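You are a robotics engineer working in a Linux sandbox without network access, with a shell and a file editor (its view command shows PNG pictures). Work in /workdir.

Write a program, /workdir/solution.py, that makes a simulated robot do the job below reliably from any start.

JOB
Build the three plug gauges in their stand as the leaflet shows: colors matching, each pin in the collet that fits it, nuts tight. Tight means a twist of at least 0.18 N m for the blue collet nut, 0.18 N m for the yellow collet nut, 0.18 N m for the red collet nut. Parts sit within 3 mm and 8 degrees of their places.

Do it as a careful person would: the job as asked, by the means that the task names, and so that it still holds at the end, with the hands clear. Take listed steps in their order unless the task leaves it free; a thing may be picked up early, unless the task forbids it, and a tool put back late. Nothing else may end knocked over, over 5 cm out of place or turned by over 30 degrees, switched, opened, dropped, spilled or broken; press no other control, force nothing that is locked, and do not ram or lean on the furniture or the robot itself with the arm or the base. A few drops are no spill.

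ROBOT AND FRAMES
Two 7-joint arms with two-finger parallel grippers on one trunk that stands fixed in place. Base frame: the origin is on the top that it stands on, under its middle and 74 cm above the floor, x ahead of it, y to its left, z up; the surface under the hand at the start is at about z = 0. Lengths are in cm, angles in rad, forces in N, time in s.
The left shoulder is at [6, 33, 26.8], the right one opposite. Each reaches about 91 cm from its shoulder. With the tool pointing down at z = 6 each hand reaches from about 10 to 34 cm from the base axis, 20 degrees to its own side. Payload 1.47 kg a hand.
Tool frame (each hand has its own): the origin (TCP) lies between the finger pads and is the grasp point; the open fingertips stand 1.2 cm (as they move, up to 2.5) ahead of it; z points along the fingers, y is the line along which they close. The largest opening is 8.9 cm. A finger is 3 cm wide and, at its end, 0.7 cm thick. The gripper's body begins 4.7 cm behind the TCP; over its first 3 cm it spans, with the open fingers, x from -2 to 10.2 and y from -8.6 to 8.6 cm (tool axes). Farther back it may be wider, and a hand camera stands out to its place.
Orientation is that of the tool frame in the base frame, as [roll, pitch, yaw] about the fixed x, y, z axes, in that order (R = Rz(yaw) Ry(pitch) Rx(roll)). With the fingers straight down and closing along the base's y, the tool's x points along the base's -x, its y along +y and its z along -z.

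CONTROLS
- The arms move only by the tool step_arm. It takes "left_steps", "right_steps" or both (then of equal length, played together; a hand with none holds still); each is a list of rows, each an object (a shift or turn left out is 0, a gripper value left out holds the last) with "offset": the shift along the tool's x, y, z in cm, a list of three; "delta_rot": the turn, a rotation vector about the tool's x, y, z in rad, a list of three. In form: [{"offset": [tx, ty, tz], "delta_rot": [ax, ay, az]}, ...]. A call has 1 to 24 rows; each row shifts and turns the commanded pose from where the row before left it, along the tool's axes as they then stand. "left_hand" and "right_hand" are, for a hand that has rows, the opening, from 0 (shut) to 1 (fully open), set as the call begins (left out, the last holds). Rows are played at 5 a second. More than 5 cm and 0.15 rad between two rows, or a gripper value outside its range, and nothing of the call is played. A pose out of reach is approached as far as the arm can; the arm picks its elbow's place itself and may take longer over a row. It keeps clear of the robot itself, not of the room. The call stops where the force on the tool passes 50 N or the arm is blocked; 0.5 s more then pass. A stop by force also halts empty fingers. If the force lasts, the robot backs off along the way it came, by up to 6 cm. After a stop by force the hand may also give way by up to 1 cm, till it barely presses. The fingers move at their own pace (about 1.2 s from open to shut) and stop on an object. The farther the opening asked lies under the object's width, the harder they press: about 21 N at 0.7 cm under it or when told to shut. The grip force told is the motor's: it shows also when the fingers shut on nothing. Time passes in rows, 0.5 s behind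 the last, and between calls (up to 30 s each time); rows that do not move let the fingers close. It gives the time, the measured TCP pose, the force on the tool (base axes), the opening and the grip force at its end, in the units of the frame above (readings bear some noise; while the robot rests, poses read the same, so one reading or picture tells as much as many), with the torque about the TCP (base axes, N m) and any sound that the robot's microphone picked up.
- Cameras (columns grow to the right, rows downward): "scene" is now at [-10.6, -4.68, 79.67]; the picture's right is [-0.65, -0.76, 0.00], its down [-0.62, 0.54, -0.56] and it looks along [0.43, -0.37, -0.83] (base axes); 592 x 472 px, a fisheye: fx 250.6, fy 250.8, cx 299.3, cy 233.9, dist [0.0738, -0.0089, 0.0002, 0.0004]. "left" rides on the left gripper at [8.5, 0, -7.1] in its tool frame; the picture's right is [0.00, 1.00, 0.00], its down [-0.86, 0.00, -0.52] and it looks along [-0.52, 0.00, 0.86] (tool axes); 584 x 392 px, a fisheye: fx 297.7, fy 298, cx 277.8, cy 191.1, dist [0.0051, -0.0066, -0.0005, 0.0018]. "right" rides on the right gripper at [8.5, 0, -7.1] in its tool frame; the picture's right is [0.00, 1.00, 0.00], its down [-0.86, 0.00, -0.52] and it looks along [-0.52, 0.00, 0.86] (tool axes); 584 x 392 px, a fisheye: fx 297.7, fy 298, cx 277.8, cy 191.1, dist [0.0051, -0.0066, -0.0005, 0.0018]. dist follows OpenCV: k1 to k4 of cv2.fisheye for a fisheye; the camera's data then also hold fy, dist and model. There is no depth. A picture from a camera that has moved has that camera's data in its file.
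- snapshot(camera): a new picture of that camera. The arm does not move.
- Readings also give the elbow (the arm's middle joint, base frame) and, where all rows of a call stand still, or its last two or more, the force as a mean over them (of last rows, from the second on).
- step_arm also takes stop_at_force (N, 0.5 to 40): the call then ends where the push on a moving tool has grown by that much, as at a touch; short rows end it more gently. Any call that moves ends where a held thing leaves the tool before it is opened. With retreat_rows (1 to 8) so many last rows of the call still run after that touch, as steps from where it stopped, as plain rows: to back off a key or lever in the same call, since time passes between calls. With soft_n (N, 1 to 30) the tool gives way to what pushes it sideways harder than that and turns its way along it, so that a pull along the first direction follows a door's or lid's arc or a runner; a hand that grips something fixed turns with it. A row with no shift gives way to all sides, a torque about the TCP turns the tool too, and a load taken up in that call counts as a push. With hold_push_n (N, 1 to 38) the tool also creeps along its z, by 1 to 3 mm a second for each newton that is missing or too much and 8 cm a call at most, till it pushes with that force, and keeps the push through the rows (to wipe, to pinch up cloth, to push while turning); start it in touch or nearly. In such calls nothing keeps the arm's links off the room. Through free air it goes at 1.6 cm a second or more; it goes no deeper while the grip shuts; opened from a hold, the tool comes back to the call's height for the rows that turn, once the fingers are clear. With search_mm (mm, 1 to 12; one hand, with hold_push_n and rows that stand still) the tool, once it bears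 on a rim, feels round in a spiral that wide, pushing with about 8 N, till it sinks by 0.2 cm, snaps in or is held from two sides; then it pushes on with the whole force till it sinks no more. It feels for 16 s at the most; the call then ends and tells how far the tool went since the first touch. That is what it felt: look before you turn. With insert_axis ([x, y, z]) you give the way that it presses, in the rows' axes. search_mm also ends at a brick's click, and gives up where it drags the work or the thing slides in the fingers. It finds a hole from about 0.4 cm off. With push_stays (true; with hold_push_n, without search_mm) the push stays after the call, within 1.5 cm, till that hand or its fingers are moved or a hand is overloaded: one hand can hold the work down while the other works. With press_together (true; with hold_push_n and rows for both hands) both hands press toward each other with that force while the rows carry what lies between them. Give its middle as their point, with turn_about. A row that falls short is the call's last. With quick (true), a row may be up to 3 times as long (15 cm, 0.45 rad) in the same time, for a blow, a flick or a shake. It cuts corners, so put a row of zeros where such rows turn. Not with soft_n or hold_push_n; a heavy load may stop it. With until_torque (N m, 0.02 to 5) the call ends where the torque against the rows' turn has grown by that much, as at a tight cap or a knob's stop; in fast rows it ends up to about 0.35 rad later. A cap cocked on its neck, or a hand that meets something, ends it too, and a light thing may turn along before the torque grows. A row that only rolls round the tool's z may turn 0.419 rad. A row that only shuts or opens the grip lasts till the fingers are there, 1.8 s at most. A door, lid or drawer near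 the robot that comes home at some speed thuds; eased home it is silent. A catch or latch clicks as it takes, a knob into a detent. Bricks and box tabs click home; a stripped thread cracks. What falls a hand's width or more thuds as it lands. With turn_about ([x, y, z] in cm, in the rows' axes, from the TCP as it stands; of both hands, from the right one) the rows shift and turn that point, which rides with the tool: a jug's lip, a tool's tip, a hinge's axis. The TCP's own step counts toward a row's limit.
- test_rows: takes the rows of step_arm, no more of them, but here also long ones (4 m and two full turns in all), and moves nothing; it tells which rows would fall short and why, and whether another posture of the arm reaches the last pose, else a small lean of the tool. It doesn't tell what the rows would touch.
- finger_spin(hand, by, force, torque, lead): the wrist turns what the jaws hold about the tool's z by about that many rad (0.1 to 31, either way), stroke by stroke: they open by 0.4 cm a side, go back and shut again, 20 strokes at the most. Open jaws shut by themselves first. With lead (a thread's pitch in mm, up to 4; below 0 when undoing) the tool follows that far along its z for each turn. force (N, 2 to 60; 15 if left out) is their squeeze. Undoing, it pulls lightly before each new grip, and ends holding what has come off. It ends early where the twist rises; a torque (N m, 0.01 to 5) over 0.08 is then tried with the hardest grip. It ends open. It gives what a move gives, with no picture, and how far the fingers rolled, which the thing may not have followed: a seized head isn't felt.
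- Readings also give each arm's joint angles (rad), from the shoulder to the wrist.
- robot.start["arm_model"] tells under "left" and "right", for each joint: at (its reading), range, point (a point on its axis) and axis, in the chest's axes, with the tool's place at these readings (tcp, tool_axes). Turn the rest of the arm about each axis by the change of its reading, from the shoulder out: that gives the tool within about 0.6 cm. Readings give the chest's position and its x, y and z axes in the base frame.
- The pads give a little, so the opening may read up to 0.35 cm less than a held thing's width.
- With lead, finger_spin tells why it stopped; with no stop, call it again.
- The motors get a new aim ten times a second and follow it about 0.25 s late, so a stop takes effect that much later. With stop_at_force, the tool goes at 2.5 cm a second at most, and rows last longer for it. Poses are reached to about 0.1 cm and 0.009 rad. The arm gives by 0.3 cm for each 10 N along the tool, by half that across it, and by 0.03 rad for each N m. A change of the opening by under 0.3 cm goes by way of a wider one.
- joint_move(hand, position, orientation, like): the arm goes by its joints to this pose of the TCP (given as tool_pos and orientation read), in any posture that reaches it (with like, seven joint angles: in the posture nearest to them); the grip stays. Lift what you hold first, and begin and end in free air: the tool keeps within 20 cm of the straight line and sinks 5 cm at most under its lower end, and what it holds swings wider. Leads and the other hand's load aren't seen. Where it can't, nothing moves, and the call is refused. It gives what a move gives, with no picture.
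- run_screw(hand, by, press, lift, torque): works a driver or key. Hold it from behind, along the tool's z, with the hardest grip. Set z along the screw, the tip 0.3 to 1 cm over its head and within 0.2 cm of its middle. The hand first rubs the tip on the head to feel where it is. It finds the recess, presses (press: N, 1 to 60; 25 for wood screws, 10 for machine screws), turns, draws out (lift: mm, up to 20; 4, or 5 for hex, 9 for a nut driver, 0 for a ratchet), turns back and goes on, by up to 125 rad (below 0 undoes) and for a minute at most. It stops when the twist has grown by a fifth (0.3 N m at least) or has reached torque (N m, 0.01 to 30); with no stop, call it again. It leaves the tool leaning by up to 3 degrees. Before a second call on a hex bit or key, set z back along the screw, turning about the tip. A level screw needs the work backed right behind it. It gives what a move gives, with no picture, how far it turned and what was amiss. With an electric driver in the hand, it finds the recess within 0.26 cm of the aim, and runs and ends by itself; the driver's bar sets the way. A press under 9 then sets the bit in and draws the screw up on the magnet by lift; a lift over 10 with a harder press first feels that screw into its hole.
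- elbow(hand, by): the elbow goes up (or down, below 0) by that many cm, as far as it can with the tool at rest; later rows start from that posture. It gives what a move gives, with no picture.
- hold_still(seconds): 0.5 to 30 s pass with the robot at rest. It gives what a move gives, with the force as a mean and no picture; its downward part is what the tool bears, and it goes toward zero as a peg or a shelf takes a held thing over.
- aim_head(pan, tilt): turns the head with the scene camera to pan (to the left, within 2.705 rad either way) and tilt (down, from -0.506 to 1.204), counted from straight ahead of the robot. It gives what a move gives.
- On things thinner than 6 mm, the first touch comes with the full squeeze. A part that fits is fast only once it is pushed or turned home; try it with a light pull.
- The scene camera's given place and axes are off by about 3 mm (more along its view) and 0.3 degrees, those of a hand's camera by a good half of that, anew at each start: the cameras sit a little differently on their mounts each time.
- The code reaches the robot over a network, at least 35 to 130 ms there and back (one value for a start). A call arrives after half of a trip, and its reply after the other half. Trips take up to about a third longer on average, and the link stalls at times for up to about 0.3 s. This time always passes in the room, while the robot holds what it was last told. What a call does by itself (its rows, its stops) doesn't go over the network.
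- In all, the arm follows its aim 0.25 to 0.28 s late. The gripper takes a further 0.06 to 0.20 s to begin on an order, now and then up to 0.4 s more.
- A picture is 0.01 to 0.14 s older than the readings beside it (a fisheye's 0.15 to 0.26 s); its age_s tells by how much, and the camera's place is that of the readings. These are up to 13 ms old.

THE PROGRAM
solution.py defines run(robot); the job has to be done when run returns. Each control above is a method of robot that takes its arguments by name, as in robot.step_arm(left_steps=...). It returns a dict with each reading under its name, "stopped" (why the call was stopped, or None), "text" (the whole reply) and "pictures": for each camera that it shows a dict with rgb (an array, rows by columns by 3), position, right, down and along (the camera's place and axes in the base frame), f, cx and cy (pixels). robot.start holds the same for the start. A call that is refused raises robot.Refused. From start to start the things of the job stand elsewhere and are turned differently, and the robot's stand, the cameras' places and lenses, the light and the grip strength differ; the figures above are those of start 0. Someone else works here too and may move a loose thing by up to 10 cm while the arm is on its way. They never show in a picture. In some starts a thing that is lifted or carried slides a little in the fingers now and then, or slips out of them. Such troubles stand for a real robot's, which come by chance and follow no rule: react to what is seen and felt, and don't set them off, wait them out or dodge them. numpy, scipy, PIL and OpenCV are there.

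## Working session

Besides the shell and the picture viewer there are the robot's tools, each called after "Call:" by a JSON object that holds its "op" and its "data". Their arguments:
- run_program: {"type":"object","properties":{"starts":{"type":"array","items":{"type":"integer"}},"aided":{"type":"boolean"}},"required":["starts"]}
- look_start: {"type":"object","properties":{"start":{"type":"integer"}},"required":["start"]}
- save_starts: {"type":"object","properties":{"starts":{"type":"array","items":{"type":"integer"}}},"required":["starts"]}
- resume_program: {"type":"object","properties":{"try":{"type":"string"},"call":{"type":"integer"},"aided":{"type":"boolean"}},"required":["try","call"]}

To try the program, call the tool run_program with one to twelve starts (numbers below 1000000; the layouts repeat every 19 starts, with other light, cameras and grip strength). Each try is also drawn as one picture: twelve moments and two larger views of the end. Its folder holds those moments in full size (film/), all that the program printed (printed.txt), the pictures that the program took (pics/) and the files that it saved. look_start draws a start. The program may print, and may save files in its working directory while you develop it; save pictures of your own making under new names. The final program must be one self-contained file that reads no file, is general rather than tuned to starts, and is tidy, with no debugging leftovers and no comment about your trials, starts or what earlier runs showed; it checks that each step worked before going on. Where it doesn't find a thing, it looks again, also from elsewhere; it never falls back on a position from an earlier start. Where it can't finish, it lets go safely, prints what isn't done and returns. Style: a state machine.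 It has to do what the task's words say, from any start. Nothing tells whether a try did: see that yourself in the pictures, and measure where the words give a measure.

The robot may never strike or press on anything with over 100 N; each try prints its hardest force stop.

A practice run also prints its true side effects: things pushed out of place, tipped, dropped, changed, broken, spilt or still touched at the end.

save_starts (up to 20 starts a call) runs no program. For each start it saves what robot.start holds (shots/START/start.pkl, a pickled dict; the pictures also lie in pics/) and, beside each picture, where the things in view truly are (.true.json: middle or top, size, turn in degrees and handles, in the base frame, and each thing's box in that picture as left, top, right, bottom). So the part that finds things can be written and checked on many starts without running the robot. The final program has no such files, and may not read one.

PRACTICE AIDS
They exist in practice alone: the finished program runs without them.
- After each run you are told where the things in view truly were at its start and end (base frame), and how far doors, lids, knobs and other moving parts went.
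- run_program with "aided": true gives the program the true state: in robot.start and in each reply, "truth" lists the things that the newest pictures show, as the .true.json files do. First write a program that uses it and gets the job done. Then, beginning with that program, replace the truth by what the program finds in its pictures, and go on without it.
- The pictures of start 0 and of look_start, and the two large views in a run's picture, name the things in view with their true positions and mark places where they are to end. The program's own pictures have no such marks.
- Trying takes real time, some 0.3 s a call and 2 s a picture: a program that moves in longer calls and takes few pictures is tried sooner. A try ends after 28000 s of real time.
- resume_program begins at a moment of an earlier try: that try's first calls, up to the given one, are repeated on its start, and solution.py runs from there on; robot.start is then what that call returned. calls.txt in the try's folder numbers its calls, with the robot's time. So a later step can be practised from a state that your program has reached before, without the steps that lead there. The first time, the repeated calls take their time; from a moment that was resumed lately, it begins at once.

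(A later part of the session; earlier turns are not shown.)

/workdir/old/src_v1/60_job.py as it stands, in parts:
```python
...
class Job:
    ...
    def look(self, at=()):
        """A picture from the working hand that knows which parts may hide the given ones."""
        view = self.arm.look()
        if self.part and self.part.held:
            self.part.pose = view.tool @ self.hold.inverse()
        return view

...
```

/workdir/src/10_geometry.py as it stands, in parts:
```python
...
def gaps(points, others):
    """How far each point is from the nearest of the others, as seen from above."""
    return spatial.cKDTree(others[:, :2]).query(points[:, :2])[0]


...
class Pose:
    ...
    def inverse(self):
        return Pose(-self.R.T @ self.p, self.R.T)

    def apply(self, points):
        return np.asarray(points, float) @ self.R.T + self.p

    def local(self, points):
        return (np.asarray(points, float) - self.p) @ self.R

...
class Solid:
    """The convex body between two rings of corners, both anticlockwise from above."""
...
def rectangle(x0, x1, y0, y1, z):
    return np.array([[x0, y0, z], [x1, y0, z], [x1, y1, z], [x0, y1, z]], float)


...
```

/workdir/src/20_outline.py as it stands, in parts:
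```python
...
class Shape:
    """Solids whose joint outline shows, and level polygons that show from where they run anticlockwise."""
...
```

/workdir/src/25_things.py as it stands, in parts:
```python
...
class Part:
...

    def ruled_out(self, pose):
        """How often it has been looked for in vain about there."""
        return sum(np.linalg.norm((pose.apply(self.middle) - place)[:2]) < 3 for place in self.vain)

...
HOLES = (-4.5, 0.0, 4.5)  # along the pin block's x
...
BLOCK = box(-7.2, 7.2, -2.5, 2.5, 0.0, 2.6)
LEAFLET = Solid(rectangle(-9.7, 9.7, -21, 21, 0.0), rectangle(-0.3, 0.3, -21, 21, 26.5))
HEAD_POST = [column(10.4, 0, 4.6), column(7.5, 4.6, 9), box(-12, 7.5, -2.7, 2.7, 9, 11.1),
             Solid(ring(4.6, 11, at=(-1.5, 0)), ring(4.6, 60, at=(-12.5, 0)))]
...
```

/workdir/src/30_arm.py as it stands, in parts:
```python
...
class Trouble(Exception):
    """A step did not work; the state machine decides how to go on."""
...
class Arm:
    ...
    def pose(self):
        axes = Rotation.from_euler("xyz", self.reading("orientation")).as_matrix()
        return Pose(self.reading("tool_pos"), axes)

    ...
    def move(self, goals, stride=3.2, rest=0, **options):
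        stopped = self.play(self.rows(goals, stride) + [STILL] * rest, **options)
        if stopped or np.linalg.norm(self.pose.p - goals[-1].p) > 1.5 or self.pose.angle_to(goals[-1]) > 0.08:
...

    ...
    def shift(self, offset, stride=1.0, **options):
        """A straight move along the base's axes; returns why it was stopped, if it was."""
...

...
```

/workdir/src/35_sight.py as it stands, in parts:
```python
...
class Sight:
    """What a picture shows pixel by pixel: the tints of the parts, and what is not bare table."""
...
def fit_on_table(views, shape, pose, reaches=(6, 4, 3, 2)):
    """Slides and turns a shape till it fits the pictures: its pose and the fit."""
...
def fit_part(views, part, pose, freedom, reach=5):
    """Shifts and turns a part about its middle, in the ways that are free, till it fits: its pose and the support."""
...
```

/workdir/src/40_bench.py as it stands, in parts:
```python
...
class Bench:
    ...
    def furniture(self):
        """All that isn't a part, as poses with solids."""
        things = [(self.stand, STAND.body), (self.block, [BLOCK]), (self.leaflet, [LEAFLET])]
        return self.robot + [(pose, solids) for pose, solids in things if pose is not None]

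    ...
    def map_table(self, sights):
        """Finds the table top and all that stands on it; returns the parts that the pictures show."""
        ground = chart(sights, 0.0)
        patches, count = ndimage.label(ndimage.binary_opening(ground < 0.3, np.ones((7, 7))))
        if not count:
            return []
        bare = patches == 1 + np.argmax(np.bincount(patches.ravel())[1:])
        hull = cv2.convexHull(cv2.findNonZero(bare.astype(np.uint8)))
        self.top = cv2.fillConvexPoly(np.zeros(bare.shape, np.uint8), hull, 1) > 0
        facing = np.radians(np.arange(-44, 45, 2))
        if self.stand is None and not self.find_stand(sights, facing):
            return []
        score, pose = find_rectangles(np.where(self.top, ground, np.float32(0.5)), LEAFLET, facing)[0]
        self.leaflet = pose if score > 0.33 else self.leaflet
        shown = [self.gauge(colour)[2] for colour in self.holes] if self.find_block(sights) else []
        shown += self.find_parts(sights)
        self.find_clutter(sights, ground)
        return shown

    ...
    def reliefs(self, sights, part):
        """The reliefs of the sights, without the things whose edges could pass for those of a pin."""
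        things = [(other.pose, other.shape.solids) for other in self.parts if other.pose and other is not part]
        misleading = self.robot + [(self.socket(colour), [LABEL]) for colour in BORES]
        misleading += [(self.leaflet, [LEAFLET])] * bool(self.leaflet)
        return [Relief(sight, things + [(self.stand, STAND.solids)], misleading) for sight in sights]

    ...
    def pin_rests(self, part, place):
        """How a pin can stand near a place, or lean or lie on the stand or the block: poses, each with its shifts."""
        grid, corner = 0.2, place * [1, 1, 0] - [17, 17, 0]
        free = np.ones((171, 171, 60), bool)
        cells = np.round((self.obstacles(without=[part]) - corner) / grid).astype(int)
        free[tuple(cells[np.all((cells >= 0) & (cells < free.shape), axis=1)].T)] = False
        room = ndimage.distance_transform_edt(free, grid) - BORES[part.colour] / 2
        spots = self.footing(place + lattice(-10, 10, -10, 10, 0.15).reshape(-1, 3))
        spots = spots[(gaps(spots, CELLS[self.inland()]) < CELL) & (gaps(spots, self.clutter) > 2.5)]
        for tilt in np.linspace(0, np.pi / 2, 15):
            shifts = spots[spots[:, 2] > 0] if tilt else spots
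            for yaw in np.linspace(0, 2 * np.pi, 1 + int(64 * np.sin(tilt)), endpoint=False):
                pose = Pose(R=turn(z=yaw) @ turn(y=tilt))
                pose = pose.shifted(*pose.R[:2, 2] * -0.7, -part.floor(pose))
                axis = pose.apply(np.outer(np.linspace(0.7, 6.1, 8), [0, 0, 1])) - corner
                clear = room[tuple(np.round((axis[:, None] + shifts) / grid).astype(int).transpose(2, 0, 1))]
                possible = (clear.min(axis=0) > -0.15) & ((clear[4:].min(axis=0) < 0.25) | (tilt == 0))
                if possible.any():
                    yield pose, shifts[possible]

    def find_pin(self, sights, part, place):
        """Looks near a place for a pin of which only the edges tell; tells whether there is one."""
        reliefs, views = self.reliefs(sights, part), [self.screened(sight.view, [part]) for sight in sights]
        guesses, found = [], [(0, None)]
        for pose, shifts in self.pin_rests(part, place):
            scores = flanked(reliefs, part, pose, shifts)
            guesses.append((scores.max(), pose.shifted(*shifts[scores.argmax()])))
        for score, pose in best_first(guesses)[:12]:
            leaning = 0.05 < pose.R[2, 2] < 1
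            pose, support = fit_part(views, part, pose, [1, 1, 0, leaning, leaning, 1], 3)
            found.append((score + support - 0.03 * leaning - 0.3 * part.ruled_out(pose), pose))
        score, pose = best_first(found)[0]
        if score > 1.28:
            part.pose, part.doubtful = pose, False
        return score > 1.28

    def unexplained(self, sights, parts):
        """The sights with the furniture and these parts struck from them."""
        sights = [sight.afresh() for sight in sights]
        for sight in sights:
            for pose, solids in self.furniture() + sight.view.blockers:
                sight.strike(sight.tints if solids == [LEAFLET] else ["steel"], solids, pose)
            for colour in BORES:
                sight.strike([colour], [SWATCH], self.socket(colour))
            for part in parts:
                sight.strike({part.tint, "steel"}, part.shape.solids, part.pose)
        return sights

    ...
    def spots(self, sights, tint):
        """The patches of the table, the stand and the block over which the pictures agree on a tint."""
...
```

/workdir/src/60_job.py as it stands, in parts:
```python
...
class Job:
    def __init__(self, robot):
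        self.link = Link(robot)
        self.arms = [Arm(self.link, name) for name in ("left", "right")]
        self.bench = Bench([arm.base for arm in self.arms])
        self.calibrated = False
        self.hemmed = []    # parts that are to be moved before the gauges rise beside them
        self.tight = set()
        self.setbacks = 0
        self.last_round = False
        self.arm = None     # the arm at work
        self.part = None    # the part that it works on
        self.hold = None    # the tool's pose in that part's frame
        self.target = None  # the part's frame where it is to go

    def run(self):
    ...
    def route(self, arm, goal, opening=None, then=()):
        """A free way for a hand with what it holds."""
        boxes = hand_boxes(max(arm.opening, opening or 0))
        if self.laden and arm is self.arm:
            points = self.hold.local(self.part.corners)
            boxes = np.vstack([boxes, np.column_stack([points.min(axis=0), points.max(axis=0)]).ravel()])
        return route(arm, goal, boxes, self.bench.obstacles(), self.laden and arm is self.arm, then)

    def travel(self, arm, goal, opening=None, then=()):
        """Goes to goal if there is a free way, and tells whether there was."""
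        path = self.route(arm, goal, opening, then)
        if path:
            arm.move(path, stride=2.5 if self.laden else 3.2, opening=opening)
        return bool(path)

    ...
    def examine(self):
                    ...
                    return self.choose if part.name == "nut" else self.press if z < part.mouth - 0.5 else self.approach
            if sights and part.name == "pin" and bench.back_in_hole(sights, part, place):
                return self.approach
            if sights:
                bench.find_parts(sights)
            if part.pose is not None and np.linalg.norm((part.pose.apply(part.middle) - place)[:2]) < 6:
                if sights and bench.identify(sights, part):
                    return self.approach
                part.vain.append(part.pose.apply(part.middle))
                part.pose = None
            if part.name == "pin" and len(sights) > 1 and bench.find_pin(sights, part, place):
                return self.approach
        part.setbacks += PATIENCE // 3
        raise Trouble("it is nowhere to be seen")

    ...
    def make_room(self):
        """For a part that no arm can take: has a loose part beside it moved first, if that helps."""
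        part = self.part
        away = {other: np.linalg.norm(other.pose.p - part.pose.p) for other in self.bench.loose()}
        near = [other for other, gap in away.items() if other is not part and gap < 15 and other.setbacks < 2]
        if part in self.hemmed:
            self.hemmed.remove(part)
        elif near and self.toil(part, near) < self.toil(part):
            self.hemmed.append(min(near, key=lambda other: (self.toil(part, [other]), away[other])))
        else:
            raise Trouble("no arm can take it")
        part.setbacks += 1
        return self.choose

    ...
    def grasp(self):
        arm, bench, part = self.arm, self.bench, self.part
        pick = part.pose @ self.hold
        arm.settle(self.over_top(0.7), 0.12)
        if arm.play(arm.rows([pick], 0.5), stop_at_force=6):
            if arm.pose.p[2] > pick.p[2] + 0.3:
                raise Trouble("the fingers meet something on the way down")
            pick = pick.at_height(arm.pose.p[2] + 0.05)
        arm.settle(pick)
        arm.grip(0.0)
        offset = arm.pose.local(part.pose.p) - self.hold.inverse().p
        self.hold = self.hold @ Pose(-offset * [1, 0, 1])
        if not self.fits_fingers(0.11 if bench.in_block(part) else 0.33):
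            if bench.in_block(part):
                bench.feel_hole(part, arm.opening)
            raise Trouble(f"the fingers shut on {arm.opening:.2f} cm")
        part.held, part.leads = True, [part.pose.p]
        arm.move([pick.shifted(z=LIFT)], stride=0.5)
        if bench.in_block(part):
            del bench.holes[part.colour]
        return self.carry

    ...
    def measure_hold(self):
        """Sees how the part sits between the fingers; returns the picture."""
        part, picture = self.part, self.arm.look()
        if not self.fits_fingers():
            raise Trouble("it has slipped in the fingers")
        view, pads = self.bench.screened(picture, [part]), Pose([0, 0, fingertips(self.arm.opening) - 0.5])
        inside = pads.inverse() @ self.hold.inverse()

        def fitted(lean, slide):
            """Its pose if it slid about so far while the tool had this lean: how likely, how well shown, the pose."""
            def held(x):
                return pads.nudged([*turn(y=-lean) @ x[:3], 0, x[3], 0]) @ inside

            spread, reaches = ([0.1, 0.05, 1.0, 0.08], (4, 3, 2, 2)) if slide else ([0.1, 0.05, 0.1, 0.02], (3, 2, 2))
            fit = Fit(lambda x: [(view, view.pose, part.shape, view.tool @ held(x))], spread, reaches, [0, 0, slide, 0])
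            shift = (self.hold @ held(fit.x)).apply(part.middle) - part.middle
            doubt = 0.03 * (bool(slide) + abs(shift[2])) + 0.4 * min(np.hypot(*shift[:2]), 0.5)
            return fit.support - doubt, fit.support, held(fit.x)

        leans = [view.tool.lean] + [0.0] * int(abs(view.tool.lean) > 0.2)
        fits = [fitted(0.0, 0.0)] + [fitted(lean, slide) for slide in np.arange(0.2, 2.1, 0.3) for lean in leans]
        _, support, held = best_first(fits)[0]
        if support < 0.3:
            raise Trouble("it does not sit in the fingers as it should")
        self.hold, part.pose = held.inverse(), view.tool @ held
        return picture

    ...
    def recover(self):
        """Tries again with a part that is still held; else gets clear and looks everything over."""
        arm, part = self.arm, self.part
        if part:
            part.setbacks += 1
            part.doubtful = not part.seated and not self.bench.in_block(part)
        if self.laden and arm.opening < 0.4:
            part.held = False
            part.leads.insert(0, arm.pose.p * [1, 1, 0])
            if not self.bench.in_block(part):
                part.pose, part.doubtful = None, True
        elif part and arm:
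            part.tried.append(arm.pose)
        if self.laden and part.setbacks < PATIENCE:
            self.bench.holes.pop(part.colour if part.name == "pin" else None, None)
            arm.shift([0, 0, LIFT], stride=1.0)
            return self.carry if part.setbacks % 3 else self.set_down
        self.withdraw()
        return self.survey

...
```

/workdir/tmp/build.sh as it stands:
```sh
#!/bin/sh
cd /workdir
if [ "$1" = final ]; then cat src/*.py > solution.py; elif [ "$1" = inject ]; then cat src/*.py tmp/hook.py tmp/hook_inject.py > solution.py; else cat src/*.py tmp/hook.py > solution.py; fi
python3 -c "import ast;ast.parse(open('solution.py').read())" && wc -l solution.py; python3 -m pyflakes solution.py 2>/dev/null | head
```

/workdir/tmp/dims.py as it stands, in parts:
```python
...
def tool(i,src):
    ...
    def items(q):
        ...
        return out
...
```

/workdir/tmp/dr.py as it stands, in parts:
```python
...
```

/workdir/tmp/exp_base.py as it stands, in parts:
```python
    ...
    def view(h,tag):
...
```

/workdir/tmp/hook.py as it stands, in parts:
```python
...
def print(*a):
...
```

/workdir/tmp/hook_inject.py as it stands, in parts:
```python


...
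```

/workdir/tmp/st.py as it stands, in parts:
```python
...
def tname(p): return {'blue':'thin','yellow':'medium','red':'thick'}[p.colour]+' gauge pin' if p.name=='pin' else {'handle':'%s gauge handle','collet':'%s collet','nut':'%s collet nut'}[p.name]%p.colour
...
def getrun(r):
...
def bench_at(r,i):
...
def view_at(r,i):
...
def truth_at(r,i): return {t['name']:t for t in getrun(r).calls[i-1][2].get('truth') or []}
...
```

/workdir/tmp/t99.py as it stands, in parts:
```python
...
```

```bash
cd /workdir && cp -r src old/src_v7 && python3 - <<'E'
def sub(p,*pairs):
    s=open(p).read()
    for a,b in pairs:
        assert s.count(a)==1,(p,a,s.count(a))
        s=s.replace(a,b)
    open(p,'w').write(s)
sub('src/25_things.py',('''HEAD_POST = ''','''LEAFLET_ROOM = Solid(rectangle(-10.7, 10.7, -22, 22, 0.0), rectangle(-3.5, 3.5, -24, 24, 29))  # it is easily pushed
HEAD_POST = '''))
sub('src/40_bench.py',
('(self.block, [BLOCK]), (self.leaflet, [LEAFLET])]','(self.block, [BLOCK]), (self.leaflet, [LEAFLET_ROOM])]'),
('''        self.leaflet = pose if score > 0.33 else self.leaflet
''','''        if score > 0.33:
            self.leaflet, _ = fit_on_table([sight.view for sight in sights], Shape([LEAFLET], spacing=0.6), pose)
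'''),
('misleading += [(self.leaflet, [LEAFLET])]','misleading += [(self.leaflet, [LEAFLET_ROOM])]'),
('if solids == [LEAFLET] else','if solids == [LEAFLET_ROOM] else'),
('''        for tilt in np.linspace(0, np.pi / 2, 15):
            shifts''','''        spots[gaps(spots, self.block.apply(np.outer(HOLES, [1, 0, 0]))) < 0.7, 2] -= 0.4  # the mouths of the holes
        for tilt in np.linspace(0, np.pi / 2, 15):
            shifts'''),
('pose, support = fit_part(views, part, pose, [1, 1, 0, leaning, leaning, 1], 3)','pose, support = fit_part(views, part, pose, [1, 1, leaning, leaning, leaning, 1], 3)'),
)
sub('src/60_job.py',
('''        self.target = None  # the part's frame where it is to go
''','''        self.unsure = False  # of that pose, as the part has moved in the fingers
        self.target = None  # the part's frame where it is to go
'''),
('''        """A free way for a hand with what it holds."""
''','''        """A free way for a hand with what it holds, which may slide down on the way."""
'''),
('''            points = self.hold.local(self.part.corners)
''','''            points = self.hold.local(self.part.corners)
            points = np.vstack([points, points + [0, 0, 3.0 if self.unsure else 1.5 * (self.part.name == "handle")]])
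'''),
('''        if path:
            arm.move(path, stride=2.5 if self.laden else 3.2, opening=opening)
''','''        if path and self.laden:
            arm.move(path[:-1], stride=2.5)
            arm.move([goal], stride=0.5, stop_at_force=8)
        elif path:
            arm.move(path, opening=opening)
'''),
('''        else:
            raise Trouble("no arm can take it")
''','''        else:
            if part.name == "pin":  # it may be a mere edge of something else
                part.rule_out()
            raise Trouble("no arm can take it")
'''),
('''                part.vain.append(part.pose.apply(part.middle))
                part.pose = None
''','''                part.rule_out()
'''),
('''        part, picture = self.part, self.arm.look()
''','''        part, picture, self.unsure = self.part, self.arm.look(), True
'''),
('''            doubt = 0.03 * (bool(slide) + abs(shift[2])) + 0.4 * min(np.hypot(*shift[:2]), 0.5)
            return fit.support - doubt, fit.support, held(fit.x)
''','''            doubt = 0.03 * (bool(slide) + abs(shift[2])) + 0.4 * min(np.hypot(*shift[:2]), 0.5) + 0.1 * (slide < 0)
            support = fit.support * min(fit.seen / 0.3, 1)
            return support - doubt, support, held(fit.x)
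'''),
('''        fits = [fitted(0.0, 0.0)] + [fitted(lean, slide) for slide in np.arange(0.2, 2.1, 0.3) for lean in leans]
''','''        fits = [fitted(0.0, 0.0)] + [fitted(lean, slide) for slide in np.arange(-1.9, 2.4, 0.3) for lean in leans]
'''),
('''        if support < 0.3:
            raise Trouble("it does not sit in the fingers as it should")
        self.hold, part.pose = held.inverse(), view.tool @ held
''','''        if support < 0.48:
            raise Trouble("it does not sit in the fingers as it should")
        self.hold, part.pose, self.unsure = held.inverse(), view.tool @ held, False
'''),
('''        part.held, part.leads = True, [part.pose.p]
''','''        part.held, part.leads, self.unsure = True, [part.pose.p], False
'''),
('''            return self.carry if part.setbacks % 3 else self.set_down
''','''            return self.carry if part.setbacks % 3 and not self.unsure else self.set_down
'''),
)
sub('src/25_things.py',('''    def ruled_out(self, pose):''','''    def rule_out(self):
        """Takes note that it is not where it seemed to be."""
        self.vain.append(self.pose.apply(self.middle))
        self.pose = None

    def ruled_out(self, pose):'''))
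E
tmp/build.sh; cat >> tmp/t99.py <<'E'
S=collections.defaultdict(list)
for r,i,name,lean,off,o,w,res in out:
    k=res[:,5].argmin()
    if res[k,5]<0.3: S[name].append(res[res[:,5]<0.3][:,2].max())
for n,v in S.items(): print('seen',n,np.percentile(v,[0,5,50]).round(2))
E
python3 tmp/t99.py | tail -4; cat > tmp/t100.py <<'E'
exec(open('/workdir/tmp/st.py').read())
for r,g in (('025_start135',(385,389,394)),('025_start135',(398,402,407)),('023_start116',(399,403,408)),('023_start116',(480,484,489))):
    g=[min(s for s in getrun(r).states if s>=i) for i in g]
    b,p=bench_at(r,g[-1]); S=[Sight(view_at(r,i)) for i in g]; t=truth_at(r,g[0])[tname(p)]
    ok=b.find_pin(S,p,view_at(r,g[0]).tool.apply([-5,0,0])*[1,1,0]); print(r,g,ok,t['centre'],p.pose and p.pose.apply(p.middle).round(1))
E
python3 tmp/t100.py; cat tmp/t22.py | head -40
```

```text
2089 solution.py
seen handle [0.63 0.76 0.88]
seen collet [0.7  0.77 0.89]
seen pin [0.55 0.6  0.67]
seen nut [0.66 0.72 0.92]
025_start135 [385, 389, 394] True [32.0, -48.0, 4.8] [ 32.  -48.    4.9]
025_start135 [398, 402, 407] True [32.0, -48.0, 4.8] [ 32.  -48.    4.8]
023_start116 [399, 403, 408] False [27.1, -19.9, 4.2] None
023_start116 [480, 484, 489] True [27.1, -19.9, 4.2] [ 27.1 -19.8   4.2]
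exec(open('/workdir/tmp/dr.py').read())
import time
_r=Bench.guesses
for st in SETS:
    V=load(st)[:5]; T=L[st%19]; t0=time.time()
    S=[Sight(v) for v in V]
    b=Bench([(6,33),(6,-33)]); b.map_table(S); t1=time.time()-t0
    P=[p for p in b.parts if p.name!='pin']
    e=[np.nan if p.pose is None else np.linalg.norm(p.pose.apply(p.middle)[:2]-T[tname(p)]['centre'][:2]) for p in P]
    U=b.unexplained(S,[])
    sc=[np.nan if p.pose is None else rate(U,p,p.pose,around(.5))[0] for p in P]
    print(st,np.round(e,1),np.round(sc,2),''.join('D' if p.doubtful else '.' for p in P),len(b.clutter),f'{t1:.1f}s',[len(b.spots(U,t)) for t in(*BORES,'steel')])
```

```bash
cd /workdir && ls && ls src && wc -l src/* && cat tmp/build.sh
```

```text
old
pics
runs
shots
solution.py
src
start0
tmp
00_head.py
05_const.py
10_geometry.py
20_outline.py
25_things.py
30_arm.py
35_sight.py
40_bench.py
50_plan.py
60_job.py
    12 src/00_head.py
    17 src/05_const.py
   223 src/10_geometry.py
   107 src/20_outline.py
   145 src/25_things.py
   207 src/30_arm.py
   180 src/35_sight.py
   360 src/40_bench.py
   196 src/50_plan.py
   550 src/60_job.py
  1997 total
#!/bin/sh
cd /workdir
if [ "$1" = final ]; then cat src/*.py > solution.py; elif [ "$1" = inject ]; then cat src/*.py tmp/hook.py tmp/hook_inject.py > solution.py; else cat src/*.py tmp/hook.py > solution.py; fi
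python3 -c "import ast;ast.parse(open('solution.py').read())" && wc -l solution.py; python3 -m pyflakes solution.py 2>/dev/null | head
```

```bash
cd /workdir && cat tmp/t22.py && cat tmp/t91.py
```

```text
exec(open('/workdir/tmp/dr.py').read())
import time
_r=Bench.guesses
for st in SETS:
    V=load(st)[:5]; T=L[st%19]; t0=time.time()
    S=[Sight(v) for v in V]
    b=Bench([(6,33),(6,-33)]); b.map_table(S); t1=time.time()-t0
    P=[p for p in b.parts if p.name!='pin']
    e=[np.nan if p.pose is None else np.linalg.norm(p.pose.apply(p.middle)[:2]-T[tname(p)]['centre'][:2]) for p in P]
    U=b.unexplained(S,[])
    sc=[np.nan if p.pose is None else rate(U,p,p.pose,around(.5))[0] for p in P]
    print(st,np.round(e,1),np.round(sc,2),''.join('D' if p.doubtful else '.' for p in P),len(b.clutter),f'{t1:.1f}s',[len(b.spots(U,t)) for t in(*BORES,'steel')])
exec(open('/workdir/tmp/st.py').read())
jobs=pickle.load(open('tmp/pinjobs.pkl','rb')); n=fp=0
for r,c,g,t,near in jobs[int(sys.argv[1])::2]:
    for k in list(_RS):
        if k!=r: del _RS[k]
    b,part=bench_at(r,g[-1]); S=[Sight(view_at(r,i)) for i in g]
    ok=b.find_pin(S,part,np.r_[c,0]); e=np.linalg.norm(part.pose.apply(part.middle)-t['centre']) if t and ok else 99
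    if ok or (near and 1.4<t['centre'][2]<8): print(r[2]+r[9:],g[0],len(g),'NEAR t%d z%.1f'%(t['tilt'],t['centre'][2]) if near else '',ok,'e %.1f'%e,flush=True)
```

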